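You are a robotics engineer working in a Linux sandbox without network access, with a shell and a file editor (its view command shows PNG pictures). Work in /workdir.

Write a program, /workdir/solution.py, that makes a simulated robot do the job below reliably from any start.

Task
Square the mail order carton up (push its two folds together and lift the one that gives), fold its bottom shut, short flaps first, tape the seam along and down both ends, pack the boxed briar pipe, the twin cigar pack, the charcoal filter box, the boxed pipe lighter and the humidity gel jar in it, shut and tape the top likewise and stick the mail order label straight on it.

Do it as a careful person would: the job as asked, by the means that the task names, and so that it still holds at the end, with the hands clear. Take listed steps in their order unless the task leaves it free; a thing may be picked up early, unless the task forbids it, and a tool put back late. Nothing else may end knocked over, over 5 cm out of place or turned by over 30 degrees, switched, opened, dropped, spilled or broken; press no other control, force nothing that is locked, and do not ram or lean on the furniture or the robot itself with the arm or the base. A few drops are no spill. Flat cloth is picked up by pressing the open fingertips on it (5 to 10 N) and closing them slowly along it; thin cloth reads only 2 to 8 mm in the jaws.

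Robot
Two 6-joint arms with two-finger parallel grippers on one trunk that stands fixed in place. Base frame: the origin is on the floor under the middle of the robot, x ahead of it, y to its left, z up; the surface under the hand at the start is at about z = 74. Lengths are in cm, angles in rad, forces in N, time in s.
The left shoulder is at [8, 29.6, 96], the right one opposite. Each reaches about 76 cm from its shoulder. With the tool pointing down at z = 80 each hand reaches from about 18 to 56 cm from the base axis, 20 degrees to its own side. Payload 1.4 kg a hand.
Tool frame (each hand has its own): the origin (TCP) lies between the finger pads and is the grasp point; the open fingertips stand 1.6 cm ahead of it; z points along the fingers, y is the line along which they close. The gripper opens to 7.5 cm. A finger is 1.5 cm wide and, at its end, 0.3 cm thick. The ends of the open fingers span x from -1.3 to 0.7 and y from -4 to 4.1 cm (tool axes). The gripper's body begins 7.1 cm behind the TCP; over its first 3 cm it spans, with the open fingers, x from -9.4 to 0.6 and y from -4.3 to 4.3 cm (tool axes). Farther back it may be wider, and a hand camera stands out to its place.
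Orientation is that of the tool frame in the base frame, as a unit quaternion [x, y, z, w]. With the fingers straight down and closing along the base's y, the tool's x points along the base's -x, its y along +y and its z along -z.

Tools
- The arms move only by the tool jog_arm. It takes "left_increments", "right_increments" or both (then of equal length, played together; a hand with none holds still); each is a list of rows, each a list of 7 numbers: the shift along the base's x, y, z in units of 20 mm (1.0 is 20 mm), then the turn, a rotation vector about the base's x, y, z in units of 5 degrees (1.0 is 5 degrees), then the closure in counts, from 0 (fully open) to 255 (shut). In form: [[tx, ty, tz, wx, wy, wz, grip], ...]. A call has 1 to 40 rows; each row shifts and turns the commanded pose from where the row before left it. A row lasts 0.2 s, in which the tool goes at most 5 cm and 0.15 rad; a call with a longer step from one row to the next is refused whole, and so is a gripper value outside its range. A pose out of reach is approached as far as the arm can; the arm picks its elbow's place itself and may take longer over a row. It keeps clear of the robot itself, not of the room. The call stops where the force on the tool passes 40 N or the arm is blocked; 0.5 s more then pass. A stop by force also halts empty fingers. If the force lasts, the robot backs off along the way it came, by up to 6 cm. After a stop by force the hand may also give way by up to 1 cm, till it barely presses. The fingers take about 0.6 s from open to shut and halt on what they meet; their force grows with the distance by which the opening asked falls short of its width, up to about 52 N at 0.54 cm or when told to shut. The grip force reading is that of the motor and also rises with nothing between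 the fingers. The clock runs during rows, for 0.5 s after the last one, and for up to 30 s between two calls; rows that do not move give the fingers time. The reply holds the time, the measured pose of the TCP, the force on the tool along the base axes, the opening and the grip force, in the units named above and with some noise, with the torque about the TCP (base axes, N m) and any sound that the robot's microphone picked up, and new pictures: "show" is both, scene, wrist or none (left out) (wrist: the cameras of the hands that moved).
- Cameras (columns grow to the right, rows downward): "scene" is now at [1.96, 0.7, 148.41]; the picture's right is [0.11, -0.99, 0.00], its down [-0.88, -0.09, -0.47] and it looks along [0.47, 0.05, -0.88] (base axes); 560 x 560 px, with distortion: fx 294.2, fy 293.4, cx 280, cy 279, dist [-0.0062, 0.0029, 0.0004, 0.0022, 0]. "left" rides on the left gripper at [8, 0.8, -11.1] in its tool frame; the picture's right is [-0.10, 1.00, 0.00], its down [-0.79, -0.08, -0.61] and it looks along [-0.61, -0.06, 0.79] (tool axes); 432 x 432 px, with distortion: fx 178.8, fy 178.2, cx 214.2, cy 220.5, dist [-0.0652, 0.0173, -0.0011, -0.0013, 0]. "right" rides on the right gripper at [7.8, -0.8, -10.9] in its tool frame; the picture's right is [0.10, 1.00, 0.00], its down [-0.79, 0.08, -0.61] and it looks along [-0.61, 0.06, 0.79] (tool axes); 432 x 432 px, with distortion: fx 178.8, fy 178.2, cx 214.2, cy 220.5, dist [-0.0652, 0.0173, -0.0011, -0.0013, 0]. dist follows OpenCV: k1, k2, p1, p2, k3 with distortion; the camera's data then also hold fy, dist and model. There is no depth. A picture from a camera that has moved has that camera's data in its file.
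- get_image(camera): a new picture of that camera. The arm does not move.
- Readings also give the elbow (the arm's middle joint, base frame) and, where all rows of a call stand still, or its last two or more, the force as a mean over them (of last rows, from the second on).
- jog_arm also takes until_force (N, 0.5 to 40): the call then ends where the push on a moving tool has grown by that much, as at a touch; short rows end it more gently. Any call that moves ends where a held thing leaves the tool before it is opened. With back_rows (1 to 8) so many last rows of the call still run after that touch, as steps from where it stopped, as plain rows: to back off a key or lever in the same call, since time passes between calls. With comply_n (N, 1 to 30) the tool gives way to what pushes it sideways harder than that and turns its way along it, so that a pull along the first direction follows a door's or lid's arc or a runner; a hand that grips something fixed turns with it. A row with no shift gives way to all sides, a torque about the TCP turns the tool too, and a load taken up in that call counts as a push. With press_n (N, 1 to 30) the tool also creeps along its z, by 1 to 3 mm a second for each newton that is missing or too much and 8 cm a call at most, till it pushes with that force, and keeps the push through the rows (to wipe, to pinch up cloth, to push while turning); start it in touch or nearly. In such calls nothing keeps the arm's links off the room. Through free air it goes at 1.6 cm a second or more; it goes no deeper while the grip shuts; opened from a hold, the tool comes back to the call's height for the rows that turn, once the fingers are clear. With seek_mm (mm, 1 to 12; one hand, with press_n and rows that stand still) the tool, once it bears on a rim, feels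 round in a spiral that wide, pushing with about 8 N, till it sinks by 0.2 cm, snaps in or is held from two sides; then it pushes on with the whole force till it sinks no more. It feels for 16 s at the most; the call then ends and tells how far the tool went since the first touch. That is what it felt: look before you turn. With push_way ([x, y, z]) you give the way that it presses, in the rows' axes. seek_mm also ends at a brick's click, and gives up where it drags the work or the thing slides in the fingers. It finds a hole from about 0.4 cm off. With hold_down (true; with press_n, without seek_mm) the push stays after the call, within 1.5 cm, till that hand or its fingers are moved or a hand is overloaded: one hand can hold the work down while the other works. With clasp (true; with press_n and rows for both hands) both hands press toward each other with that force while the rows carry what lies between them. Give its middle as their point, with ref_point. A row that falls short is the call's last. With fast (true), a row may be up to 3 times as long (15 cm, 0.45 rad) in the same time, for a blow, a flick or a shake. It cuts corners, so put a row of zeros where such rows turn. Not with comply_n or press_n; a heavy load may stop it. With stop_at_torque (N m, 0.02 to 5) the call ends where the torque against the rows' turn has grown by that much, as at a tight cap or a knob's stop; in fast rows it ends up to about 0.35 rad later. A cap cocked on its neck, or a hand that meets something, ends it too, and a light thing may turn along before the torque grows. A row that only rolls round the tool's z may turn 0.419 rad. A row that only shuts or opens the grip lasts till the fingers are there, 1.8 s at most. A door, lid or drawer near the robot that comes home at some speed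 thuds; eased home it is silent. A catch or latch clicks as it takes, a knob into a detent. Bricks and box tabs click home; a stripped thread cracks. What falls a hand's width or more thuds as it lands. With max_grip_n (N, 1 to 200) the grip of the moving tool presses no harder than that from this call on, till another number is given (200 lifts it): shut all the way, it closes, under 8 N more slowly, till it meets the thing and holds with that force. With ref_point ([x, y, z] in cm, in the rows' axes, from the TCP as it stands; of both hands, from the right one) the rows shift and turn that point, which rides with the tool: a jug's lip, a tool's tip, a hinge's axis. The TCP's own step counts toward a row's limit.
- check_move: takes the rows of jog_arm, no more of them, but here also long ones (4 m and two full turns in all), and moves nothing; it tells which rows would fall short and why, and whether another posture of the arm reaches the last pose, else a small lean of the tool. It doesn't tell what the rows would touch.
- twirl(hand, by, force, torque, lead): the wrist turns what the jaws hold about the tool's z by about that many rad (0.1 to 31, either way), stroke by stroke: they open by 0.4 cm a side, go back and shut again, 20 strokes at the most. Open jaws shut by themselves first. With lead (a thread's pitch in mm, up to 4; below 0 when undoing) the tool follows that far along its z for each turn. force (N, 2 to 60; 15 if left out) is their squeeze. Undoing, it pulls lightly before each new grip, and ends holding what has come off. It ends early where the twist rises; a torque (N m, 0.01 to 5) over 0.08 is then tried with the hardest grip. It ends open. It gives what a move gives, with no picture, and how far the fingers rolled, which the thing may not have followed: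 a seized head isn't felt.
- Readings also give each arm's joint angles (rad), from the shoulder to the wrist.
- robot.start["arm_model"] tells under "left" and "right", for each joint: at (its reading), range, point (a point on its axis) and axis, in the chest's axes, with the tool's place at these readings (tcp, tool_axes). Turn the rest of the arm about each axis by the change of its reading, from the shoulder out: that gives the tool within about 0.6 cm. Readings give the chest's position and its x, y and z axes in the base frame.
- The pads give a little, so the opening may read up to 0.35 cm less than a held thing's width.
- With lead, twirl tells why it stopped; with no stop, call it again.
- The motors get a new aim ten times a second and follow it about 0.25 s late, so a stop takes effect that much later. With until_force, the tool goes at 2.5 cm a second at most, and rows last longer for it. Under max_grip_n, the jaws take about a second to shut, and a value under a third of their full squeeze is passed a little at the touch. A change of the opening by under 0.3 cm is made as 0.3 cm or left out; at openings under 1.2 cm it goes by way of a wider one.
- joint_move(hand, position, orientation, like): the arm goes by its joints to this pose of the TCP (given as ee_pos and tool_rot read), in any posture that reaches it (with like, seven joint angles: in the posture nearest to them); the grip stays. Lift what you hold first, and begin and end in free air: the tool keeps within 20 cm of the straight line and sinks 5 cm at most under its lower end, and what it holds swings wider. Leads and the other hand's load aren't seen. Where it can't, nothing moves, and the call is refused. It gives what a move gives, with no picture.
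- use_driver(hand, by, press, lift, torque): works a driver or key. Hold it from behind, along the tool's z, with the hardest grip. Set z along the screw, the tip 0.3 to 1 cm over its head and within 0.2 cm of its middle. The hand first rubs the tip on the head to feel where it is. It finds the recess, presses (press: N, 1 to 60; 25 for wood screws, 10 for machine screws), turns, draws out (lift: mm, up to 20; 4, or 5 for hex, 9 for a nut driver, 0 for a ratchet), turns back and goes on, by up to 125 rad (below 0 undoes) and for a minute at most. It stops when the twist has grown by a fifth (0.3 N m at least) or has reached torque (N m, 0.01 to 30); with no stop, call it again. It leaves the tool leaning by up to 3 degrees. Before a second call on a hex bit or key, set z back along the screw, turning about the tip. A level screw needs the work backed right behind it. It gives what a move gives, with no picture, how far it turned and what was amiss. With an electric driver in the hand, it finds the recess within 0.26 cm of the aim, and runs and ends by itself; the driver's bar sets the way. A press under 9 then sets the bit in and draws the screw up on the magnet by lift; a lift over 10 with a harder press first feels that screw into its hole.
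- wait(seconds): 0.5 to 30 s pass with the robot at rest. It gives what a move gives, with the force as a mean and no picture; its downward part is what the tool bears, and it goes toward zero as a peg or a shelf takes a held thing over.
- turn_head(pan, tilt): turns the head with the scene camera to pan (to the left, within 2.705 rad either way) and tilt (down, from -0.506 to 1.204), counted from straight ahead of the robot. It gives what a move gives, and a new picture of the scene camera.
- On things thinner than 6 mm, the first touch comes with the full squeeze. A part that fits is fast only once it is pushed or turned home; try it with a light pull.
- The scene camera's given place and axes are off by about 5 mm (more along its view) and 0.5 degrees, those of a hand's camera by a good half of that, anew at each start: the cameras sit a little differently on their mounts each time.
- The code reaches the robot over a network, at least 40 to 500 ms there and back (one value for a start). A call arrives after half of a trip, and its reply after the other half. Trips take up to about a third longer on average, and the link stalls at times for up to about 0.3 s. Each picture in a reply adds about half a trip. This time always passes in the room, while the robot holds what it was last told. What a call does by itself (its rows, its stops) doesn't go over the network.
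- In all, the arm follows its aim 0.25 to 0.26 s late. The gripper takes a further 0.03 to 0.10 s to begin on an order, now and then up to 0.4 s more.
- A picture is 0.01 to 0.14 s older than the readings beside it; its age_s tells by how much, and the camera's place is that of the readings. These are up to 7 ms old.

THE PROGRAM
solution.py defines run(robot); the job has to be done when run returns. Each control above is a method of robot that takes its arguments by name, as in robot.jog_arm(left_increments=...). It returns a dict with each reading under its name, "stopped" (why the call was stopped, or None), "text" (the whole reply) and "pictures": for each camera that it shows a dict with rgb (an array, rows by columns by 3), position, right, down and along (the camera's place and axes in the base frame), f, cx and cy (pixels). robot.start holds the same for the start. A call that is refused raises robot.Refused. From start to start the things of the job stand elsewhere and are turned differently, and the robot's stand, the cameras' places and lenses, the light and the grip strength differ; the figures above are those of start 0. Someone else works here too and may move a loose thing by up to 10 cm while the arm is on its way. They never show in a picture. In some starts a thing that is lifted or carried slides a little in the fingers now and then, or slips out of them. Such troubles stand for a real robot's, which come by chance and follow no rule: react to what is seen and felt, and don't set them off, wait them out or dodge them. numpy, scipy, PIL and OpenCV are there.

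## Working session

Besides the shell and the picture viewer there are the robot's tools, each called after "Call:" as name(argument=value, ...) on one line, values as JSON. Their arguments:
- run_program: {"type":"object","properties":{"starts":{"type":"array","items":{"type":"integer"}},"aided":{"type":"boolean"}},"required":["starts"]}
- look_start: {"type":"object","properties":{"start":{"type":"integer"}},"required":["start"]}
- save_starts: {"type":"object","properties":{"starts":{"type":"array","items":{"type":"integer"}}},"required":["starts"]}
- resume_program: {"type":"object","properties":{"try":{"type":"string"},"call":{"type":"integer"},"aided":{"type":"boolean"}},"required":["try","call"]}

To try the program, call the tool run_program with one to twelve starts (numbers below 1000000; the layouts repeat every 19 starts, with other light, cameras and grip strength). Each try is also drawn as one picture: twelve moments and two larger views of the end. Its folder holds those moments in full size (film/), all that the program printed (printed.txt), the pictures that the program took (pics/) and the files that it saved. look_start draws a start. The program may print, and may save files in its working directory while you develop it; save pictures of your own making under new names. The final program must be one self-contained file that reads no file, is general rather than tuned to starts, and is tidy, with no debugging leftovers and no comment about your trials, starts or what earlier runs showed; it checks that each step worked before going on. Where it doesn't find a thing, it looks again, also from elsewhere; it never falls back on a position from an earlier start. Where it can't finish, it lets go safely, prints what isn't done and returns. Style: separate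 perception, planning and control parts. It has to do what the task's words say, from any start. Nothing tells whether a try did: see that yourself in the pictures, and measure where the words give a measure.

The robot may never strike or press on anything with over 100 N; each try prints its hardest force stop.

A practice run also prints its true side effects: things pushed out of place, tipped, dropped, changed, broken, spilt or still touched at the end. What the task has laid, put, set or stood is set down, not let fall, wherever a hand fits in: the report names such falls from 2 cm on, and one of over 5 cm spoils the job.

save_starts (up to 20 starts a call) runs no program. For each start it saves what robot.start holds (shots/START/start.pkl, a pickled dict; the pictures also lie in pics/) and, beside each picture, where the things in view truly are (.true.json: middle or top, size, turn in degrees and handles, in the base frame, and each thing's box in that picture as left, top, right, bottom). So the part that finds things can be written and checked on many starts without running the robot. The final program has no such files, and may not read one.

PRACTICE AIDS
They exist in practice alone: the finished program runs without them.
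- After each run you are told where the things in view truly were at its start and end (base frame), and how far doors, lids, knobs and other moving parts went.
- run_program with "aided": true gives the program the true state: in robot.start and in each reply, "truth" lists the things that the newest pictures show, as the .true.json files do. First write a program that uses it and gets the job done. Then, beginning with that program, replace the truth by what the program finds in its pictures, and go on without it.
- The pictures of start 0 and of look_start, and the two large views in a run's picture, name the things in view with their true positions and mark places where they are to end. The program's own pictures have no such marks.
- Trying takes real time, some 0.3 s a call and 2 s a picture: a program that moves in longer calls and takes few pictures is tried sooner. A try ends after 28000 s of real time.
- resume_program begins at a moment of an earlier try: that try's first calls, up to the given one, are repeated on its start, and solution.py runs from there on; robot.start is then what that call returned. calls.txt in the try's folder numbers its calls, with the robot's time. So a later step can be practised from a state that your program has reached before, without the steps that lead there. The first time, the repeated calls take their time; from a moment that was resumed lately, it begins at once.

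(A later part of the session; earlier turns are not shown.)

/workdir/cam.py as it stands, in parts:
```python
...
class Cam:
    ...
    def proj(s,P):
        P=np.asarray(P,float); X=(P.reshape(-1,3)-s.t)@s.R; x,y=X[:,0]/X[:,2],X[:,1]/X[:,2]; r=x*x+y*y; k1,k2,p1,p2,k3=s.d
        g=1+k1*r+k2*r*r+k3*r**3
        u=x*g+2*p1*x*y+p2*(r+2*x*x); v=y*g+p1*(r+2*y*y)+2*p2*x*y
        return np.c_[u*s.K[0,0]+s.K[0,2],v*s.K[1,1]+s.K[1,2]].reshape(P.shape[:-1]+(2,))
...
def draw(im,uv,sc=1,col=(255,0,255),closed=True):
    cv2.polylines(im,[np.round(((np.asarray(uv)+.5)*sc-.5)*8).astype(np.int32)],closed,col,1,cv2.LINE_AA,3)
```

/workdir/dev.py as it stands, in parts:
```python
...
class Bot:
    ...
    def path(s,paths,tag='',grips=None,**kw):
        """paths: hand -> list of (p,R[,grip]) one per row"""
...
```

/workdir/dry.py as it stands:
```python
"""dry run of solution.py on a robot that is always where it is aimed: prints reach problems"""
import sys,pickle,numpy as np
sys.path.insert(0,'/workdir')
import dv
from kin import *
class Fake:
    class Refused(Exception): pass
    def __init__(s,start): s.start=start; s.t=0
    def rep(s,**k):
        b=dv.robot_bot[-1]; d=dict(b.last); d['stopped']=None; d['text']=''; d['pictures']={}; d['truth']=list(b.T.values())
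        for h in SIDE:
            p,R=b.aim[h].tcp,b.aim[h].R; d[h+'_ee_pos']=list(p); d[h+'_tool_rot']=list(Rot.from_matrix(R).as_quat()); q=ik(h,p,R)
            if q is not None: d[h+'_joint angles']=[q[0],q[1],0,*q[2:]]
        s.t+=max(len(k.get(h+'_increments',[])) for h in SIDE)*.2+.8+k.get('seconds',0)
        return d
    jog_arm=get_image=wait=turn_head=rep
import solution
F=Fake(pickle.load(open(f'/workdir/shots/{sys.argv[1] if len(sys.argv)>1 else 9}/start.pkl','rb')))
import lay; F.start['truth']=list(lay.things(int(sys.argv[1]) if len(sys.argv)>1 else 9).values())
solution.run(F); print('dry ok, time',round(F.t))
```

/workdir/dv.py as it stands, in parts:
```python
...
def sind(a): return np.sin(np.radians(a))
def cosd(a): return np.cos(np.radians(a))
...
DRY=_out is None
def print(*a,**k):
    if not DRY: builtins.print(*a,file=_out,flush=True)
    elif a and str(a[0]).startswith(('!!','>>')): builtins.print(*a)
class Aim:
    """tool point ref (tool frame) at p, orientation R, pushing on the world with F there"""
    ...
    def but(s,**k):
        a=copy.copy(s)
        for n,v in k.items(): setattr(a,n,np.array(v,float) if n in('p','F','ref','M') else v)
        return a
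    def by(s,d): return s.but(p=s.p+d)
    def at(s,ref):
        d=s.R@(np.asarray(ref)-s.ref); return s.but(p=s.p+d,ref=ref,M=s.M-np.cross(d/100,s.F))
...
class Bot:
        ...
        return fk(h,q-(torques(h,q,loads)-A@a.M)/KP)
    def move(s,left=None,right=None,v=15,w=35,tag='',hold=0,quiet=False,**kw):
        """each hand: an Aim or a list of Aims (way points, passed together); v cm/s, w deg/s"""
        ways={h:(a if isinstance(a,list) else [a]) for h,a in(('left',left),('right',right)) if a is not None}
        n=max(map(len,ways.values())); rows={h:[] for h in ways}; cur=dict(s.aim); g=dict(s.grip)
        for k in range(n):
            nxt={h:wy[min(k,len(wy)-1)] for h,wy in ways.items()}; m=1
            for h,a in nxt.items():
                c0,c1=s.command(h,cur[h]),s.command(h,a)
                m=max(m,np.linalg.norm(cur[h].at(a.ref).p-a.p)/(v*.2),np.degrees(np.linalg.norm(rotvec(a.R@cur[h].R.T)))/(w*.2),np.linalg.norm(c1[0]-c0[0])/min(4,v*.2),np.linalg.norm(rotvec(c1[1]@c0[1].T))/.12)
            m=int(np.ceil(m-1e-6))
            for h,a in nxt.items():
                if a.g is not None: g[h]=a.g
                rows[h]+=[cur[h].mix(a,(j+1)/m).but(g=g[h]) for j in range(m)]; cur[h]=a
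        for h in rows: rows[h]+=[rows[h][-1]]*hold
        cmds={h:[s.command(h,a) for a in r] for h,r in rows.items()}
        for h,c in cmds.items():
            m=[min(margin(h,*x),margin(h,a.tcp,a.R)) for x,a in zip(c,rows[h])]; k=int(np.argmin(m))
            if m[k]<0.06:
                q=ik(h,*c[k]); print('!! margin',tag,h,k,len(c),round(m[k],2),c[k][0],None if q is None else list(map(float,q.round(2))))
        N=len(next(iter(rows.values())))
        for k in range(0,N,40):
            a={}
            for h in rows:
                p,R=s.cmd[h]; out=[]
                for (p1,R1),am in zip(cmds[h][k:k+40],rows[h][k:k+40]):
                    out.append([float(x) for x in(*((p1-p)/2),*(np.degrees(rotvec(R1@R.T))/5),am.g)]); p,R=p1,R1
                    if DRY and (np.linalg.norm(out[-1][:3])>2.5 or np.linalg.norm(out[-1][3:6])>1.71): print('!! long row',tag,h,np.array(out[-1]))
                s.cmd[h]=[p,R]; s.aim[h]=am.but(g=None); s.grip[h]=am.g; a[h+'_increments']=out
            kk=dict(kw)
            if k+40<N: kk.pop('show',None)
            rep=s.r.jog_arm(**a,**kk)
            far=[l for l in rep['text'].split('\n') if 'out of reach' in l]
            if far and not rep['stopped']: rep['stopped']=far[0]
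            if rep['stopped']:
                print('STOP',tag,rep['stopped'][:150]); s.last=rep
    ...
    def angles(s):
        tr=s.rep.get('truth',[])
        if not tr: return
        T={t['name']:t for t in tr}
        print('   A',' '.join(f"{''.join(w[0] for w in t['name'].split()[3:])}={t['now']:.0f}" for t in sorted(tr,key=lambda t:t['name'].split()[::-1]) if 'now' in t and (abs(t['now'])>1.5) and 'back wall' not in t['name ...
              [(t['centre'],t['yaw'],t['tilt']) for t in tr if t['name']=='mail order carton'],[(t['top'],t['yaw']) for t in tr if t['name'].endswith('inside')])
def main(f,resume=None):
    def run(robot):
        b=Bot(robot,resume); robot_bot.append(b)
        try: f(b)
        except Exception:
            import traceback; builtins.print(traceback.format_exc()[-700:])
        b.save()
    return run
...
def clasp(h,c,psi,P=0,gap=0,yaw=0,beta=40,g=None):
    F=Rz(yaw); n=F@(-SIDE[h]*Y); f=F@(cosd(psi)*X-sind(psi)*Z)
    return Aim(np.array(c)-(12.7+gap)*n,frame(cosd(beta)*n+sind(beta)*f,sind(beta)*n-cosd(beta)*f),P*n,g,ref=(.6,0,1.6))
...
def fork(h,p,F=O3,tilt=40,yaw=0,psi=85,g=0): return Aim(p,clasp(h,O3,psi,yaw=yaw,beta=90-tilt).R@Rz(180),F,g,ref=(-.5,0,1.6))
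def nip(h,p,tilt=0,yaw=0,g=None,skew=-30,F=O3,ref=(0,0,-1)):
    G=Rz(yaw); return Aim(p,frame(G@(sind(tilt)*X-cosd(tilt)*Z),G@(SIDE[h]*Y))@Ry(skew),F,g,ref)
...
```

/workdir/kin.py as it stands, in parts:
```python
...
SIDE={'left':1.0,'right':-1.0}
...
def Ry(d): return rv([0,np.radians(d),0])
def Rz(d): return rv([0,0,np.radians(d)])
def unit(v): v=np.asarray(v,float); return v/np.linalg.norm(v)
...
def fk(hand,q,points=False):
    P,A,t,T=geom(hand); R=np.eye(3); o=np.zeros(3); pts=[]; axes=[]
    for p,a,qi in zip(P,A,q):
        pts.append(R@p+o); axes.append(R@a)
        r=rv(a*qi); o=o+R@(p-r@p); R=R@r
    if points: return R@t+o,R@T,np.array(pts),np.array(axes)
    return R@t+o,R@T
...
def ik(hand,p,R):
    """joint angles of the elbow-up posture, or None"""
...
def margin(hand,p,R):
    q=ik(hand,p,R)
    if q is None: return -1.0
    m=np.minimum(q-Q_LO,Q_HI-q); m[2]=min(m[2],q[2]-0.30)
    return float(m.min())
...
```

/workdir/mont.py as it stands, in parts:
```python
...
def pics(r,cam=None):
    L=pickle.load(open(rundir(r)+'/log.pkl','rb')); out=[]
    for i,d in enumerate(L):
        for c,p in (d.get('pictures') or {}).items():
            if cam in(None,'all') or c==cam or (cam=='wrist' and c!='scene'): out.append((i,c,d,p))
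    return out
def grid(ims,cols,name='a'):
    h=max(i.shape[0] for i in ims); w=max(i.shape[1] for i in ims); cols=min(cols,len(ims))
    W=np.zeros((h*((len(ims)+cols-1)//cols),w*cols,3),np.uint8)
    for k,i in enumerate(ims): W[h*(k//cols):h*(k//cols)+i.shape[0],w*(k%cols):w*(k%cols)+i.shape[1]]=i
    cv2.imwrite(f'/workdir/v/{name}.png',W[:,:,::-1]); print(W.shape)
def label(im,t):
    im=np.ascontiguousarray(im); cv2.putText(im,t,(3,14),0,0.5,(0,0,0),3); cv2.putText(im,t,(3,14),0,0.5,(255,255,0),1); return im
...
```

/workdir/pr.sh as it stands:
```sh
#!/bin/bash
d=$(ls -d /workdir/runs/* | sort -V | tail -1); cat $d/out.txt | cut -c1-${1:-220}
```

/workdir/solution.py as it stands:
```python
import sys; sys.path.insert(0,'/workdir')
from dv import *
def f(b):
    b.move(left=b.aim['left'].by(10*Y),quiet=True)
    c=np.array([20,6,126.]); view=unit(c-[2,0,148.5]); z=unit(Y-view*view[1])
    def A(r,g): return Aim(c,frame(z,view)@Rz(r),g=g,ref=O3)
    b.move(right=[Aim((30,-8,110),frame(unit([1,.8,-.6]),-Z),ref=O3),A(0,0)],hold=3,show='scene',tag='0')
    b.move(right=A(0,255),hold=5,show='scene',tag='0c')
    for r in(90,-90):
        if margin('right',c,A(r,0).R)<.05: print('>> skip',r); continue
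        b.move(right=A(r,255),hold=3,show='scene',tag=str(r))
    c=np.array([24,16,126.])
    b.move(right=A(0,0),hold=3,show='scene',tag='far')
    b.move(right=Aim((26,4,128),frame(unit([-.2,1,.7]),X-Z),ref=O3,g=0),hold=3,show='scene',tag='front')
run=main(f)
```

Call:
run_program(starts=[0], aided=true)

```text
start 0: the program ran to its end; ended at 21 s after 6 calls; force stops 0; side effects: none; picture: runs/033_start0/film.png
truly, at the start (base frame, cm): mail order carton middle [42.8, -0.1, 74.2], turned -88.0 degrees; boxed briar pipe middle [44.4, 19.7, 75.9], turned -165.0 degrees; mail order carton inside top [38.4, -0.3, 82.8], turned -88.0 degrees; twin cigar pack middle [31.8, 36.4, 75.3], turned -160.0 degrees; charcoal filter box middle [23.6, 16.2, 75.7], turned -39.0 degrees; boxed pipe lighter middle [40.1, 27.8, 75.4], turned -156.0 degrees; humidity gel jar middle [32.1, 24.3, 75.9], turned -75.0 degrees; mail order label middle [65.2, -36.1, 81.5], turned -83.0 degrees; mail order carton back bottom flap middle [33.9, -17.4, 75.2], turned to 0.0 degrees (shut 90.0, open 0.0); mail order carton front bottom flap middle [33.4, -0.4, 74.2], turned to 0.0 degrees (shut 90.0, open 0.0); mail order carton left bottom flap middle [33.7, 3.6, 74.9], turned to 0.0 degrees (shut 90.0, open 0.0); mail order carton left wall middle [42.7, 3.9, 74.9], turned to 2.0 degrees (shut 90.0, open 0.0); mail order carton back wall middle [43.3, -17.1, 75.2], turned to 178.0 degrees (shut 90.0, open 0.0); mail order carton left top flap middle [51.7, 4.1, 74.9], turned to 0.0 degrees (shut 90.0, open 0.0); mail order carton back top flap middle [52.7, -16.9, 75.2], turned to 0.0 degrees (shut 90.0, open 0.0); mail order carton front top flap middle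 [52.2, 0.1, 74.2], turned to 0.0 degrees (shut 90.0, open 0.0)
truly, at the end (base frame, cm): mail order carton middle [42.8, -0.1, 74.2], turned -88.0 degrees; boxed briar pipe middle [44.4, 19.7, 75.9], turned -165.0 degrees; mail order carton inside top [38.4, -0.3, 82.8], turned -88.0 degrees; twin cigar pack middle [31.8, 36.4, 75.3], turned -160.0 degrees; charcoal filter box middle [23.6, 16.2, 75.7], turned -39.0 degrees; boxed pipe lighter middle [40.1, 27.8, 75.4], turned -156.0 degrees; humidity gel jar middle [32.1, 24.3, 75.9], turned -75.0 degrees; mail order label middle [65.2, -36.1, 81.5], turned -83.0 degrees; mail order carton left bottom flap middle [33.7, 3.6, 74.9], turned to 0.0 degrees (shut 90.0, open 0.0); mail order carton left wall middle [42.7, 3.9, 74.9], turned to 2.0 degrees (shut 90.0, open 0.0); mail order carton front bottom flap middle [33.4, -0.4, 74.2], turned to 0.0 degrees (shut 90.0, open 0.0); mail order carton left top flap middle [51.7, 4.1, 74.9], turned to 0.0 degrees (shut 90.0, open 0.0)
truly, parts that move: mail order carton back bottom flap turns from 90 (shut) to 0 (open) degrees: 0 at the start, 0 to 0 on the way, 0 at the end; mail order carton front bottom flap turns from 90 (shut) to 0 (open) degrees: 0 at the start, 0 to 0 on the way, 0 at the end; mail order carton left bottom flap turns from 90 (shut) to 0 (open) degrees: 0 at the start, 0 to 0 on the way, 0 at the end; mail order carton left wall turns from 90 (shut) to 0 (open) degrees: 2 at the start, 2 to 2 on the way, 2 at the end; mail order carton back wall turns from 90 (shut) to 0 (open) degrees: 178 at the start, 178 to 178 on the way, 178 at the end; mail order carton left top flap turns from 90 (shut) to 0 (open) degrees: 0 at the start, 0 to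 0 on the way, 0 at the end; mail order carton back top flap turns from 90 (shut) to 0 (open) degrees: 0 at the start, 0 to 0 on the way, 0 at the end; mail order carton front top flap turns from 90 (shut) to 0 (open) degrees: 0 at the start, 0 to 0 on the way, 0 at the end
```

```bash
cd /workdir; ./pr.sh; cat > hand.py <<'EOF'
"""box model of the arm, for clearance checks"""
import numpy as np
from kin import *
def boxpts(x,y,z): return np.array([[a,b,c] for a in x for b in y for c in z],float)
def hulls(h,p,R,w):
    """convex pieces (point sets, base frame) of hand h; w = opening"""
    s=SIDE[h]; out={}
    for sg in(1,-1):
        f=np.array([[.65,0,1.6],[-.9,0,1.6],[.65,.3,1.6],[-.9,.3,1.6],[.65,0,-5.5],[.65,2.2,-5.5],[-9.4,0,-5.5],[-9.4,2.2,-5.5],[-6,0,-3.8],[-6,1.7,-3.8]])
        f[:,1]=sg*(f[:,1]+w/2); out['f%+d'%sg]=f
        out['r%+d'%sg]=boxpts((-9.4,.6),(sg*w/2,sg*(w/2+2.2)),(-5.5,-7.1))
    out['body']=boxpts((-9.4,.6),(-4.3,4.3),(-7.1,-9.))
    a=np.radians(np.arange(0,360,45)); out['cyl']=np.array([[-4.4+3*np.cos(t),3*np.sin(t),z] for t in a for z in(-9,-19.8)])
    out['cam']=boxpts((6.5,9.8),(.8*s-1.6,.8*s+1.6),(-10.6,-13.6))
    out['stalk']=boxpts((-1.5,7),(-.6,.6),(-11.4,-12.8))
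    out={k:p+v@R.T for k,v in out.items()}
    q=ik(h,p,R)
    if q is not None:
        _,_,P,A=fk(h,q,True)
        def cyl(c,ax,r,l0,l1):
            e=unit(np.cross(ax,[.3,.5,.8])); f=np.cross(ax,e); return np.array([c+l*ax+r*(np.cos(t)*e+np.sin(t)*f) for t in a for l in(l0,l1)])
        d=unit(P[4]-P[3])
        out['yaw']=cyl(P[4],A[4],3.2,*sorted((-s*-3.0,-s*9.0)))
        out['pitch']=cyl(P[3],A[3],3.3,-3.5,3.5)
        out['fore']=cyl(P[2],unit(P[3]-P[2]),3.6,0,25)
    return out
EOF
cat > ov.py <<'EOF'
import sys,cv2,numpy as np
from mont import *; from cam import *; from hand import *
ims=[]
for i,c,d,p in pics(sys.argv[1],'scene')[1:]:
    cam=Cam(p); h='right'; P=np.array(d[h+'_ee_pos']); R=Rot.from_quat(d[h+'_tool_rot']).as_matrix()
    im=(255*(p['rgb']/255.)**.5).astype(np.uint8); sc=2; im=cv2.resize(im,None,fx=sc,fy=sc,interpolation=cv2.INTER_CUBIC)
    for k,v in hulls(h,P,R,d[h+'_grip_width']).items():
        uv=cam.proj(v).astype(np.float32); draw(im,cv2.convexHull(uv)[:,0],sc,(255,0,255) if k[0] in 'fr' else (0,255,0))
    u=(cam.proj(P-10*R[:,2])*sc).astype(int); x0=np.clip(u[0]-300,0,1120-600); y0=np.clip(u[1]-220,0,1120-440)
    ims.append(label(im[y0:y0+440,x0:x0+600],d['tag']))
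grid(ims,3)
EOF
python3 ov.py last
```

```text
#2 0        t=8 r [ 20.1   5.9 125.6] err [ 0.1 -0.1 -0.4] r [-0.  1. -1.] push [-0.  1.  0.] w 7.5 
#3 0c       t=10 r [ 20.    5.8 125.7] err [-0.  -0.2 -0.3] r [-0.  1. -0.] push [0. 2. 0.] w 0.0 
#4 90       t=14 r [ 19.9   5.9 126.2] err [-0.1 -0.1  0.2] r [ 0. -0. -0.] push [ 0. -0. -0.] w 0.0 
>> skip -90
#5 far      t=18 r [ 24.   15.7 125.5] err [-0.  -0.3 -0.5] r [-1.  1. -0.] push [0. 4. 1.] w 7.49 
#6 front    t=21 r [ 26.    3.8 128.4] err [-0.  -0.2  0.4] r [ 0. -0. -0.] push [-0.  1.  0.] w 7.49 
(880, 1800, 3)
```

View /workdir/v/a.png

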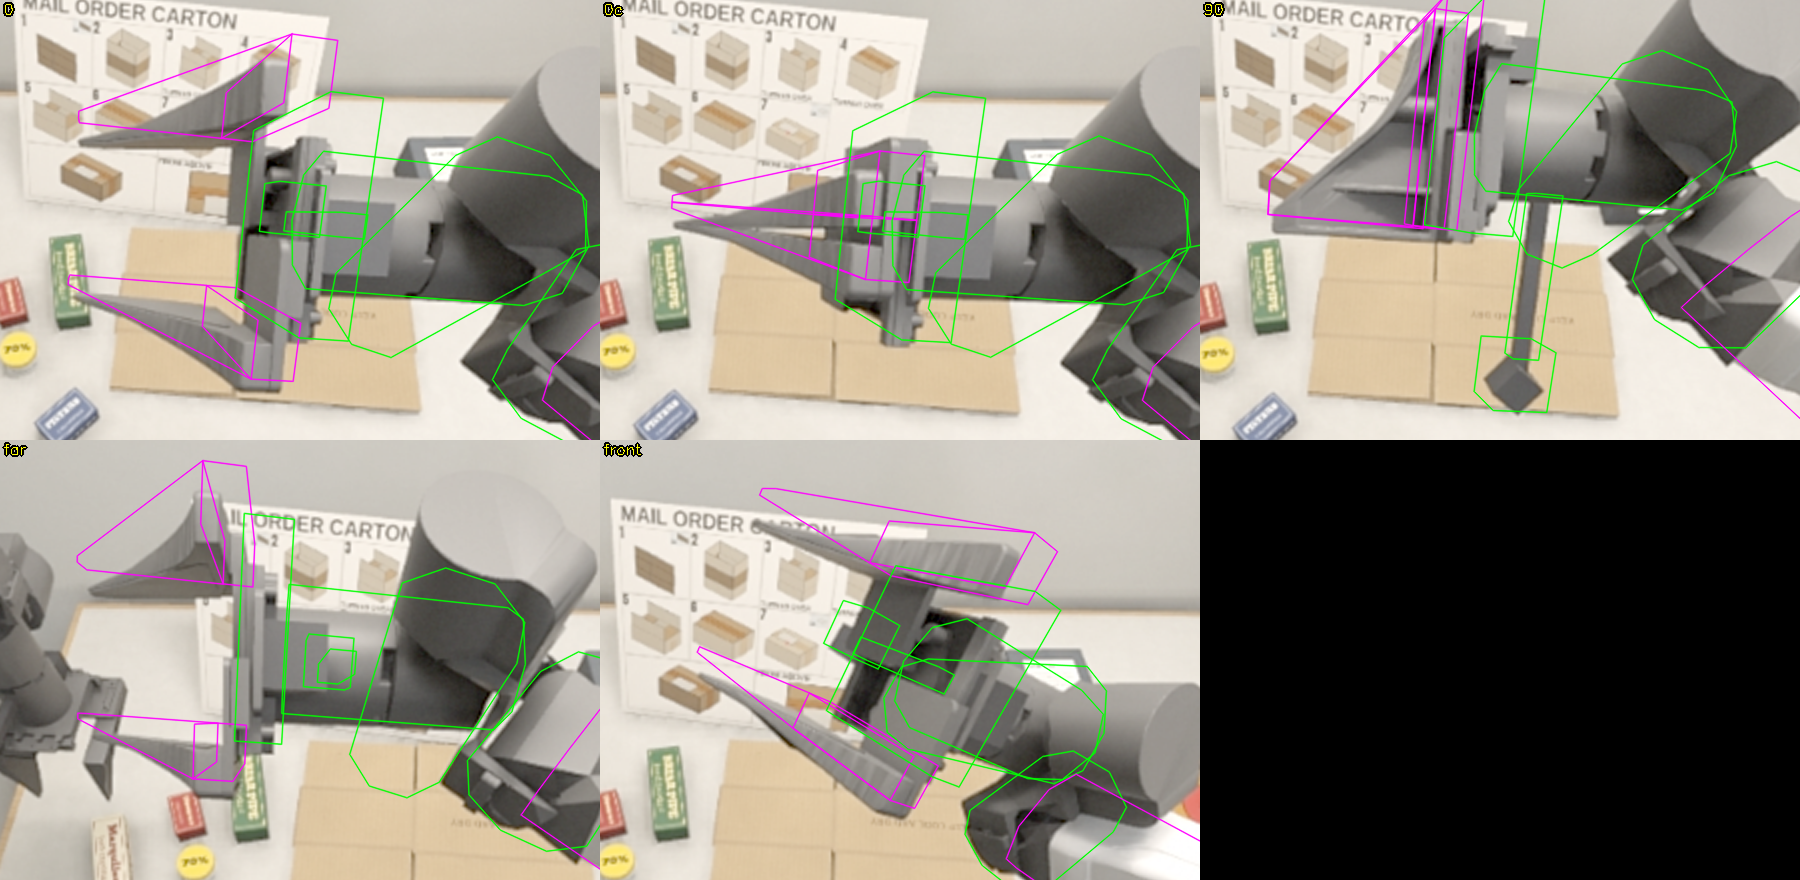

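```bash
cd /workdir; sed -i 's/\*sorted((-s\*-3.0,-s\*9.0))/*sorted((-s*3.0,s*9.0))/' hand.py; cat >> hand.py <<'EOF'
from scipy.optimize import nnls
def dist(A,B):
    ca,cb=A.mean(0),B.mean(0)
    lb=np.linalg.norm(ca-cb)-np.linalg.norm(A-ca,axis=1).max()-np.linalg.norm(B-cb,axis=1).max()
    if lb>4: return lb
    D=(A[:,None]-B[None]).reshape(-1,3); l,_=nnls(np.vstack([D.T,np.full(len(D),100.)]),np.array([0,0,0,100.]),maxiter=2000)
    return np.linalg.norm(D.T@l)/l.sum()
def nearest(H,G,skip=()):
    return min((dist(a,b),k,l) for k,a in H.items() if k not in skip for l,b in G.items())
def plate(H,a,wa,n,al,L=8.5):
    """flap hinged at H (middle), along a, half width wa, bent al toward n"""
    d=np.sin(np.radians(al))*n+np.cos(np.radians(al))*np.array([0,0,1.])
    return np.array([H+s*wa*a+r*d for s in(-1,1) for r in(0,L)])
def carton(C,yaw,near=0,far=0,left=0,right=0,base=74):
    u=Rz(yaw)@[0,-1,0]; v=Rz(yaw)@[1,0,0]; C=np.array(C,float); h=C[2]-base
    out={'near':plate(C-8.5*v,u,12.5,v,near),'far':plate(C+8.5*v,u,12.5,-v,far),'left':plate(C-12.5*u,v,7.9,u,left),'right':plate(C+12.5*u,v,7.9,-u,right)}
    out.update({'wn':plate(C-8.5*v,u,12.5,v,180,h),'wf':plate(C+8.5*v,u,12.5,v,180,h),'wl':plate(C-12.5*u,v,8.5,u,180,h),'wr':plate(C+12.5*u,v,8.5,u,180,h)})
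    return out
def H(h,a,w=0): return hulls(h,a.tcp,a.R,w)
EOF
python3 - <<'EOF'
import re
s=open('dv.py').read()
s=s.replace("        N=len(next(iter(rows.values())))\n","""        N=len(next(iter(rows.values())))
        if DRY:
            import hand; worst=(9,)
            for k in sorted({*range(0,N,3),N-1}):
                A=[rows[h][k] if h in rows else s.aim[h].but(g=s.grip[h]) for h in SIDE]
                worst=min(worst,(*hand.nearest(*[hand.H(h,a,7.5*(1-a.g/255)) for h,a in zip(SIDE,A)]),k))
            if worst[0]<2.5: print('!! arms',tag,round(worst[0],1),worst[1:],N)
""")
open('dv.py','w').write(s)
EOF
cp runs/032_start9/solution.py solution.py; python3 dry.py
python3 - <<'EOF'
from dv import *; import hand
C=np.array([38.3,-0.9,92.7]); yaw=0; u=-Y; v=X
def arc(H,n,al,r): return H+r*(sind(al)*n+cosd(al)*Z)
for uu,sk in((8.5,-45),(10.5,-45),(10.5,-55),(10.5,-65),(11,-70)):
  for al in(30,42,60,75):
    a=nip('right',arc(C+8.5*v+uu*u+.2*Z,-v,al,8.2),2+al,yaw,skew=sk)
    print(uu,sk,al,round(margin('right',a.tcp,a.R),2),min((round(hand.nearest(hand.H('right',a),{'n':hand.carton(C,0,near=n)['near']})[0],1),n) for n in range(0,95,5)),round(margin('right',*(lambda a:(a.tcp,a.R))(nip('right',arc(C+8.5*v+uu*u+.2*Z,-v,0,8.2),2,yaw,skew=sk))),2))
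EOF
```

```text
!! arms near 0.4 ('body', 'f+1', 14) 15
!! arms far 0.4 ('body', 'f-1', 0) 4
!! arms  0.4 ('body', 'f-1', 3) 12
!! arms out 0.0 ('yaw', 'f+1', 6) 9
!! arms far 0.0 ('yaw', 'body', 3) 13
!! arms free 0.0 ('r+1', 'f+1', 0) 12
dry ok, time 27
```

```bash
cd /workdir; cat > t1.py <<'EOF'
from dv import *; import hand; from builtins import print
C=np.array([38.3,-0.9,92.7]); yaw=0; u=-Y; v=X
def arc(H,n,al,r): return H+r*(sind(al)*n+cosd(al)*Z)
for uu,sk in((8.5,-45),(10.5,-45),(10.5,-55),(10.5,-65),(11,-70)):
  for al in(0,30,42,60,75):
    a=nip('right',arc(C+8.5*v+uu*u+.2*Z,-v,al,8.2),2+al,yaw,skew=sk)
    print(uu,sk,al,round(margin('right',a.tcp,a.R),2),min((round(float(hand.nearest(hand.H('right',a),{'n':hand.carton(C,0,near=n)['near']})[0]),1),n) for n in range(0,95,5)),end=' | ')
  print()
EOF
python3 t1.py
```

```text
8.5 -45 0 0.4 (4.0, 90) | 8.5 -45 30 0.89 (2.6, 40) | 8.5 -45 42 0.76 (0.0, 35) | 8.5 -45 60 0.42 (0.0, 0) | 8.5 -45 75 0.22 (0.0, 0) | 
10.5 -45 0 0.36 (4.0, 5) | 10.5 -45 30 0.84 (3.3, 30) | 10.5 -45 42 0.74 (0.4, 25) | 10.5 -45 60 0.38 (0.0, 0) | 10.5 -45 75 0.18 (0.0, 0) | 
10.5 -55 0 0.48 (4.0, 5) | 10.5 -55 30 0.75 (3.5, 30) | 10.5 -55 42 0.7 (0.8, 20) | 10.5 -55 60 0.37 (0.0, 0) | 10.5 -55 75 0.19 (0.0, 0) | 
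10.5 -65 0 0.43 (4.0, 15) | 10.5 -65 30 0.53 (3.7, 35) | 10.5 -65 42 0.57 (1.4, 15) | 10.5 -65 60 0.39 (0.0, 0) | 10.5 -65 75 0.23 (0.0, 0) | 
11 -70 0 0.34 (4.0, 35) | 11 -70 30 0.41 (4.3, 30) | 11 -70 42 0.45 (2.3, 10) | 11 -70 60 0.4 (0.0, 0) | 11 -70 75 0.24 (0.0, 0) | 
```

```bash
cd /workdir; cat > t1.py <<'EOF'
from dv import *; import hand; from builtins import print
def arc(H,n,al,r): return H+r*(sind(al)*n+cosd(al)*Z)
for C,yaw in(((38.3,-1,92.7),0),((38.3,-1,84.5),0),((44,-14,92.7),15),((44,-14,84.5),15),((42,-8,92.7),0),((42,-8,84.5),0)):
 C=np.array(C); u=Rz(yaw)@-Y; v=Rz(yaw)@X
 for beta in(15,25,35):
  print(C,yaw,beta,end=': ')
  for al in(0,30,45,60,80):
    a=Aim(arc(C+8.5*v+11.5*u+.2*Z,-v,al,6.5),clasp('right',O3,90-al,yaw=yaw,beta=beta).R,ref=O3); Hh=hand.H('right',a); K=hand.carton(C,yaw)
    print(al,round(margin('right',a.tcp,a.R),2),min(round(float(hand.nearest(Hh,{'n':hand.carton(C,yaw,near=n)['near']})[0]),1) for n in range(0,95,10)),round(hand.nearest(Hh,{k:K[k] for k in('wr','wf')})[0],1),end=' | ')
  print()
EOF
python3 t1.py
```

```text
[38.3 -1.  92.7] 0 15: 0 0.23 4.0 3.1 | 30 0.23 4.0 2.4 | 45 0.23 3.3 1.8 | 60 0.23 1.9 1.2 | 80 0.24 1.0 0.0 | 
[38.3 -1.  92.7] 0 25: 0 0.4 4.4 3.8 | 30 0.41 4.0 3.0 | 45 0.41 3.1 2.3 | 60 0.42 1.6 1.5 | 80 0.28 0.8 0.2 | 
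[38.3 -1.  92.7] 0 35: 0 0.43 4.8 4.3 | 30 0.43 4.0 3.5 | 45 0.44 2.8 2.7 | 60 0.45 1.2 1.8 | 80 0.23 0.5 0.3 | 
[38.3 -1.  84.5] 0 15: 0 0.23 4.0 3.1 | 30 0.23 4.0 2.4 | 45 0.23 3.3 1.8 | 60 0.23 1.9 1.2 | 80 0.05 1.0 0.0 | 
[38.3 -1.  84.5] 0 25: 0 0.4 4.4 3.8 | 30 0.41 4.0 3.0 | 45 0.41 3.1 2.3 | 60 0.42 1.6 1.5 | 80 -0.04 0.8 0.2 | 
[38.3 -1.  84.5] 0 35: 0 0.43 4.8 4.1 | 30 0.43 4.0 3.5 | 45 0.44 2.8 2.7 | 60 0.45 1.2 1.8 | 80 -0.14 0.5 0.3 | 
[ 44.  -14.   92.7] 15 15: 0 -1.0 4.0 3.1 | 30 -1.0 4.0 2.4 | 45 -1.0 3.3 1.8 | 60 -1.0 1.9 1.2 | 80 -1.0 1.0 0.0 | 
[ 44.  -14.   92.7] 15 25: 0 -1.0 4.4 3.8 | 30 -1.0 4.0 3.0 | 45 -0.33 3.1 2.3 | 60 -0.17 1.6 1.5 | 80 -0.46 0.8 0.2 | 
[ 44.  -14.   92.7] 15 35: 0 -1.0 4.8 4.3 | 30 -0.1 4.0 3.5 | 45 0.29 2.8 2.7 | 60 0.26 1.2 1.8 | 80 0.09 0.5 0.3 | 
[ 44.  -14.   84.5] 15 15: 0 -1.0 4.0 3.1 | 30 -1.0 4.0 2.4 | 45 -1.0 3.3 1.8 | 60 -1.0 1.9 1.2 | 80 -1.0 1.0 0.0 | 
[ 44.  -14.   84.5] 15 25: 0 -1.0 4.4 3.8 | 30 -1.0 4.0 3.0 | 45 -0.07 3.1 2.3 | 60 0.04 1.6 1.5 | 80 -0.31 0.8 0.2 | 
[ 44.  -14.   84.5] 15 35: 0 -1.0 4.8 4.1 | 30 0.19 4.0 3.5 | 45 0.38 2.8 2.7 | 60 0.26 1.2 1.8 | 80 0.09 0.5 0.3 | 
[42.  -8.  92.7] 0 15: 0 -0.11 4.0 3.1 | 30 0.19 4.0 2.4 | 45 0.15 3.3 1.8 | 60 0.11 1.9 1.2 | 80 0.06 1.0 0.0 | 
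[42.  -8.  92.7] 0 25: 0 0.05 4.4 3.8 | 30 0.35 4.0 3.0 | 45 0.3 3.1 2.3 | 60 0.26 1.6 1.5 | 80 0.22 0.8 0.2 | 
[42.  -8.  92.7] 0 35: 0 0.1 4.8 4.3 | 30 0.52 4.0 3.5 | 45 0.48 2.8 2.7 | 60 0.44 1.2 1.8 | 80 0.41 0.5 0.3 | 
[42.  -8.  84.5] 0 15: 0 0.12 4.0 3.1 | 30 0.19 4.0 2.4 | 45 0.15 3.3 1.8 | 60 0.11 1.9 1.2 | 80 0.06 1.0 0.0 | 
[42.  -8.  84.5] 0 25: 0 0.3 4.4 3.8 | 30 0.35 4.0 3.0 | 45 0.3 3.1 2.3 | 60 0.26 1.6 1.5 | 80 0.22 0.8 0.2 | 
[42.  -8.  84.5] 0 35: 0 0.37 4.8 4.1 | 30 0.52 4.0 3.5 | 45 0.48 2.8 2.7 | 60 0.44 1.2 1.8 | 80 0.11 0.5 0.3 | 
```

```bash
cd /workdir; cat >> dv.py <<'EOF'
def arc(H,n,al,r): return H+r*(sind(al)*n+cosd(al)*Z)
def nor(n,al): return cosd(al)*n-sind(al)*Z
EOF
cat > solution.py <<'EOF'
import sys; sys.path.insert(0,'/workdir')
from dv import *
def f(b):
    C=np.array([38.2,-1.0,92.7]); yaw=0; u=-Y; v=X
    def far(al,g=None,D=0,out=0,up=0):
        a=Aim(arc(C+8.5*v+11.2*u+.2*Z,-v,al,6.5),clasp('right',O3,90-al,yaw=yaw,beta=25).R,-D*Z,g,ref=O3,M=D*(8.5-6.5*sind(al))/100*u)
        return a.by(out*u+up*Z)
    b.move(right=[b.aim['right'].by(6*Z+6*u),far(0,60,out=6,up=2),far(0)],tag='in',show='scene')
    b.move(right=far(0,255),hold=4,tag='shut')
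    a=b.aim['left']; b.move(a.but(g=60),hold=3,quiet=True)
    H=C-12.6*u-3.5*v
    def A(al,P,r=6.8): return fork('left',arc(H,u,al,r),P*nor(u,al),yaw=yaw,psi=80,tilt=30,g=255)
    b.move([a.by(4*Z-4*u).but(R=Ry(-12)@a.R),A(20,0,13),A(50,0,8),A(75,0),A(95,2)],tag='hold',show='scene'); b.angles()
    b.move(right=[far(12,D=4),far(42,D=5)],v=5,tag='far',show='scene'); b.angles()
    HN=C-8.5*v-4*u+.2*Z
    def N(al,P,r=6.5,d=0,g=80):
        w=7.5*(1-g/255)
        return nip('left',arc(HN,v,al,r)-d*nor(v,al),np.interp(al,[0,60],[15,0]),yaw,g,skew=-30,F=P*nor(v,al),ref=(0,-w/2,1.6))
    b.move([A(75,0),A(50,0,10).by(-2*u-1*v),N(0,0,12,1.5)],tag='over',show='scene'); b.angles()
    b.move(right=far(80,D=5),v=5,tag='far',show='scene'); b.angles()
    b.move(N(0,0,6.5,1.5),tag='near',show='scene'); b.angles()
    b.move([N(0,2),N(20,6),N(45,6)],[far(80,D=5),far(80,D=5).but(F=-5*Z-5*v),far(80,D=5).but(F=-5*Z-4*v)],v=6,tag='near',show='scene'); b.angles()
    b.move([N(70,6,6.2),N(90,7,6)],[far(80,D=5).but(F=-5*Z-2*v),far(80,D=5)],v=6,tag='near',show='scene'); b.angles()
    a=b.aim['left'].at(TIP); b.move(a.but(F=-13*Z,M=O3),far(80,D=0),tag='both',show='scene'); b.angles()
    b.move(right=far(80,210),hold=3,quiet=True)
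    b.move(right=far(80,out=6),v=6,tag='out',show='scene'); b.angles()
run=main(f,(29,102))
EOF
python3 dry.py; python3 -c "
from dv import *; from builtins import print
print(nip('left',O3,0,0,skew=-30).R)"
```

```text
!! margin in right 17 32 -1.03 [ 43.  -16.7 102.8] [-0.01, -0.02, 2.09, 0.64, 0.58, -3.09]
dry ok, time 31
[[ 0.   1.   0. ]
 [ 0.9  0.  -0.5]
 [-0.5  0.  -0.9]]
```

```bash
cd /workdir; cat >> dv.py <<'EOF'
def jmix(h,a,c,n=4):
    """way points from a to c, straight in the joints"""
    q0,q1=ik(h,a.tcp,a.R),ik(h,c.tcp,c.R)
    return [Aim(*fk(h,q0+(q1-q0)*k/n),g=c.g,ref=O3) for k in range(1,n)]+[c]
EOF
python3 - <<'EOF'
s=open('solution.py').read()
s=s.replace("b.move(right=[b.aim['right'].by(6*Z+6*u),far(0,60,out=6,up=2),far(0)],tag='in',show='scene')","a=b.aim['right'].by(4*Z+14*u); b.move(right=[b.aim['right'].by(3*Z+3*u),a,*jmix('right',a,far(0,60,out=9,up=2)),far(0)],w=45,tag='in',show='scene')")
s=s.replace("w=45,","w=34,")
open('solution.py','w').write(s)
EOF
python3 dry.py
```

```text
!! margin in right 32 38 -0.02 [ 45.9 -21.  101.6] [-0.19, 0.71, 1.27, 1.55, 0.49, 1.02]
dry ok, time 32
```

```bash
cd /workdir; python3 - <<'EOF'
s=open('dv.py').read()
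s=s.replace("            if worst[0]<2.5:","""            for h in rows:
                if obs:
                    w=min((*hand.nearest(hand.H(h,a,7.5*(1-a.g/255)),obs),k) for k,a in list(enumerate(rows[h]))[::2])
                    if w[0]<1.5: print('!! obs',tag,h,round(w[0],1),w[1:],N)
            if worst[0]<2.5:""").replace("hold=0,quiet=False,**kw","hold=0,quiet=False,obs=None,**kw")
open('dv.py','w').write(s)
s=open('solution.py').read()
s=s.replace("far(0,60,out=9,up=2)),far(0)],w=34,tag='in',show='scene')","far(0,60,out=6))],w=34,tag='to',obs=hand.carton(C,yaw,left=74,right=90)); b.move(right=far(0),tag='in',show='scene')").replace("from dv import *","from dv import *; import hand")
open('solution.py','w').write(s)
EOF
python3 dry.py
```

```text
dry ok, time 33
```

Call:
resume_program(try="runs/029_start9", call=102, aided=true)

```text
start 9: the program ran to its end; ended at 451 s after 14 calls; force stops 0; side effects: wc carton left bottom is still touched; wc carton front bottom is still touched; picture: runs/034_start9/film.png
truly, at the start (base frame, cm): mail order carton middle [37.0, 3.4, 74.2], turned -98.0 degrees; boxed briar pipe middle [58.5, 10.2, 75.9], turned -84.0 degrees; mail order carton inside top [32.6, 4.0, 82.8], turned -98.0 degrees; twin cigar pack middle [38.0, 39.1, 75.3], turned -84.0 degrees; charcoal filter box middle [46.7, 32.5, 75.7], turned 101.0 degrees; boxed pipe lighter middle [58.4, 27.5, 75.4], turned 21.0 degrees; humidity gel jar middle [27.9, 29.9, 75.9], turned -30.0 degrees; mail order label middle [48.9, -35.1, 81.5], turned -98.0 degrees; red tape gun middle [32.0, -47.0, 76.9], turned 2.0 degrees; label feeder middle [51.5, -35.4, 77.7], turned -98.0 degrees; mail order carton right wall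 middle [34.2, -17.4, 74.5], turned to 2.0 degrees (shut 90.0, open 0.0); mail order carton right bottom flap middle [25.2, -16.2, 74.5], turned to -0.0 degrees (shut 90.0, open 0.0); mail order carton back wall middle [34.7, -13.4, 75.2], turned to 178.0 degrees (shut 90.0, open 0.0); mail order carton back bottom flap middle [25.4, -12.1, 75.2], turned to 0.0 degrees (shut 90.0, open 0.0); mail order carton back top flap middle [44.0, -14.7, 75.2], turned to 0.0 degrees (shut 90.0, open 0.0)
truly, at the end (base frame, cm): mail order carton middle [31.5, -1.1, 87.6], turned -93.0 degrees; boxed briar pipe middle [58.5, 10.2, 75.9], turned -84.0 degrees; mail order carton inside top [40.1, -1.6, 92.1], turned -93.0 degrees; twin cigar pack middle [37.5, 38.9, 75.3], turned -86.0 degrees; charcoal filter box middle [46.7, 32.5, 75.7], turned 101.0 degrees; boxed pipe lighter middle [58.4, 27.5, 75.4], turned 21.0 degrees; humidity gel jar middle [27.9, 29.9, 75.9], turned -30.0 degrees; mail order label middle [48.9, -35.1, 81.5], turned -98.0 degrees; mail order carton left bottom flap middle [40.5, 6.4, 92.3], turned to 90.4 degrees (shut 90.0, open 0.0); mail order carton front bottom flap middle [32.1, -1.1, 97.0], turned to 8.4 degrees (shut 90.0, open 0.0); mail order carton right wall middle [39.4, -14.6, 87.6], turned to 87.7 degrees (shut 90.0, open 0.0); mail order carton right bottom flap middle [39.8, -10.3, 92.3], turned to 90.7 degrees (shut 90.0, open 0.0); mail order carton left wall middle [40.9, 10.7, 87.6], turned to 87.7 degrees (shut 90.0, open 0.0); mail order carton back bottom flap middle [45.8, -2.6, 95.9], turned to 42.8 degrees (shut 90.0, open 0.0); mail order carton right top flap middle [39.4, -14.6, 78.6], turned to 0.8 degrees (shut 90.0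, open 0.0); mail order carton back wall middle [48.8, -2.8, 87.6], turned to 92.3 degrees (shut 90.0, open 0.0)
truly, parts that move: mail order carton right wall turns from 90 (shut) to 0 (open) degrees: 2 at the start, 2 to 88 on the way, 87.7 at the end; mail order carton right bottom flap turns from 90 (shut) to 0 (open) degrees: -0 at the start, -0 to 97.3 on the way, 90.7 at the end; mail order carton back wall turns from 90 (shut) to 0 (open) degrees: 178 at the start, 92 to 178 on the way, 92.3 at the end; mail order carton back bottom flap turns from 90 (shut) to 0 (open) degrees: 0 at the start, -1.3 to 75 on the way, 42.8 at the end; mail order carton back top flap turns from 90 (shut) to 0 (open) degrees: 0 at the start, 0 to 1.2 on the way, 1.2 at the end; mail order carton left bottom flap turns from 90 (shut) to 0 (open) degrees: 74.2 at the start, 74.2 to 101.6 on the way, 90.4 at the end; mail order carton front bottom flap turns from 90 (shut) to 0 (open) degrees: -1.1 at the start, -1.5 to 15 on the way, 8.4 at the end; mail order carton left wall turns from 90 (shut) to 0 (open) degrees: 87.7 at the start, 87.7 to 88 on the way, 87.7 at the end
```

```bash
cd /workdir; ./pr.sh 170; python3 mont.py last scene 5 1.2 140,130,420,380 -10:
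```

```text
#103 to       t=424 r [ 46.6 -17.9  99.6] err [-0.1  0.3  0.2] r [-1. -1.  0.] push [-0. -1.  1.] w 5.7 
#104 in       t=425 r [ 47.  -12.1  98.9] err [ 0.3  0.1 -0.5] r [-1.  0. -0.] push [-2. -1.  1.] w 5.7 
#105 shut     t=427 r [ 46.9 -12.   99. ] err [ 0.2  0.2 -0.5] r [-1. -2.  1.] push [-0. -1.  1.] w 0.29 
#107 hold     t=433 l [34.7  4.6 92.5] err [ 0.  -0.2  0.4] r [ 0. -1. -0.] push [ 0. -1. -3.] w 0.0 
   A lbf=102 rbf=91 lw=88 rw=88 [([29.5, -1.1, 87.7], -89.0, 90)] [([38.2, -1.0, 92.1], -89.0)]
#108 far      t=436 r [ 42.8 -12.1  97.6] err [ 0.5  0.1 -0.2] r [-1. -0. -1.] push [-2. -2. -4.] w 0.29 
   A bbf=39 lbf=102 rbf=91 lw=88 rw=88 [([29.4, -1.1, 87.7], -90.0, 90)] [([38.1, -1.1, 92.1], -90.0)]
#109 over     t=438 l [ 28.4   2.7 104.4] err [ 0.2 -0.3 -0.5] r [ 1. -0. -0.] push [-1.  1.  3.] w 5.17 
   A bbf=39 lbf=90 rbf=91 lw=88 rw=88 [([29.4, -1.1, 87.7], -90.0, 90)] [([38.1, -1.1, 92.1], -90.0)]
#110 far      t=440 r [ 40.6 -12.2  94.5] err [0.3 0.  0.5] r [ 0.  1. -0.] push [-1. -0. -5.] w 0.29 
   A bbf=74 lbf=88 rbf=93 rw=88 [([29.3, -1.4, 87.7], -89.0, 90)] [([37.9, -1.3, 92.2], -89.0)]
#111 near     t=441 l [28.4  2.7 99.2] err [ 0.2 -0.3 -0.2] r [ 1. -0. -0.] push [-0.  0.  1.] w 5.17 
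   A bbf=74 lbf=88 rbf=93 lw=88 rw=88 [([29.3, -1.4, 87.7], -89.0, 90)] [([37.9, -1.3, 92.2], -89.0)]
#112 near     t=444 l [32.5  3.2 97.7] err [-1.8  0.2  0.2] r [1. 2. 0.] push [ 6. -1. -5.] w 5.24 
#112 near     t=444 r [ 41.4 -12.5  94.4] err [ 1.1 -0.3  0.4] r [ 0.  1. -3.] push [-7. -1. -5.] w 0.29 
   A bbf=75 fbf=15 lbf=88 rbf=96 lw=88 rw=88 [([30.8, -1.2, 87.7], -92.0, 90)] [([39.4, -1.5, 92.1], -92.0)]
#113 near     t=446 l [32.1  3.5 93.6] err [-3.6  0.5  0.7] r [ 3.  7. -1.] push [  4.  -2. -10.] w 5.21 
#113 near     t=446 r [ 41.9 -12.7  94.5] err [ 1.6 -0.5  0.4] r [ 0.  1. -5.] push [-4. -0. -5.] w 0.29 
   A bbf=75 fbf=8 lbf=90 rbf=96 lw=88 rw=88 [([31.5, -1.1, 87.6], -93.0, 90)] [([40.2, -1.6, 92.1], -93.0)]
#114 both     t=447 l [34.6  3.5 93.2] err [-3.7  0.5  0.3] r [ 3.  7. -1.] push [  4.  -2. -16.] w 5.21 
#114 both     t=447 r [ 41.9 -12.7  94.6] err [ 1.6 -0.5  0.5] r [ 0.  1. -5.] push [-5. -1. -0.] w 0.29 
   A bbf=75 fbf=8 lbf=90 rbf=96 lw=88 rw=88 [([31.5, -1.1, 87.6], -93.0, 90)] [([40.2, -1.6, 92.1], -93.0)]
#116 out      t=450 r [ 40.5 -18.2  94.3] err [ 0.2 -0.   0.3] r [ 0. -1. -0.] push [-1. -0. -2.] w 1.3 
   A bbf=43 fbf=8 lbf=90 rbf=91 lw=88 rw=88 [([31.5, -1.1, 87.6], -93.0, 90)] [([40.1, -1.6, 92.1], -93.0)]
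(600, 1680, 3)
```

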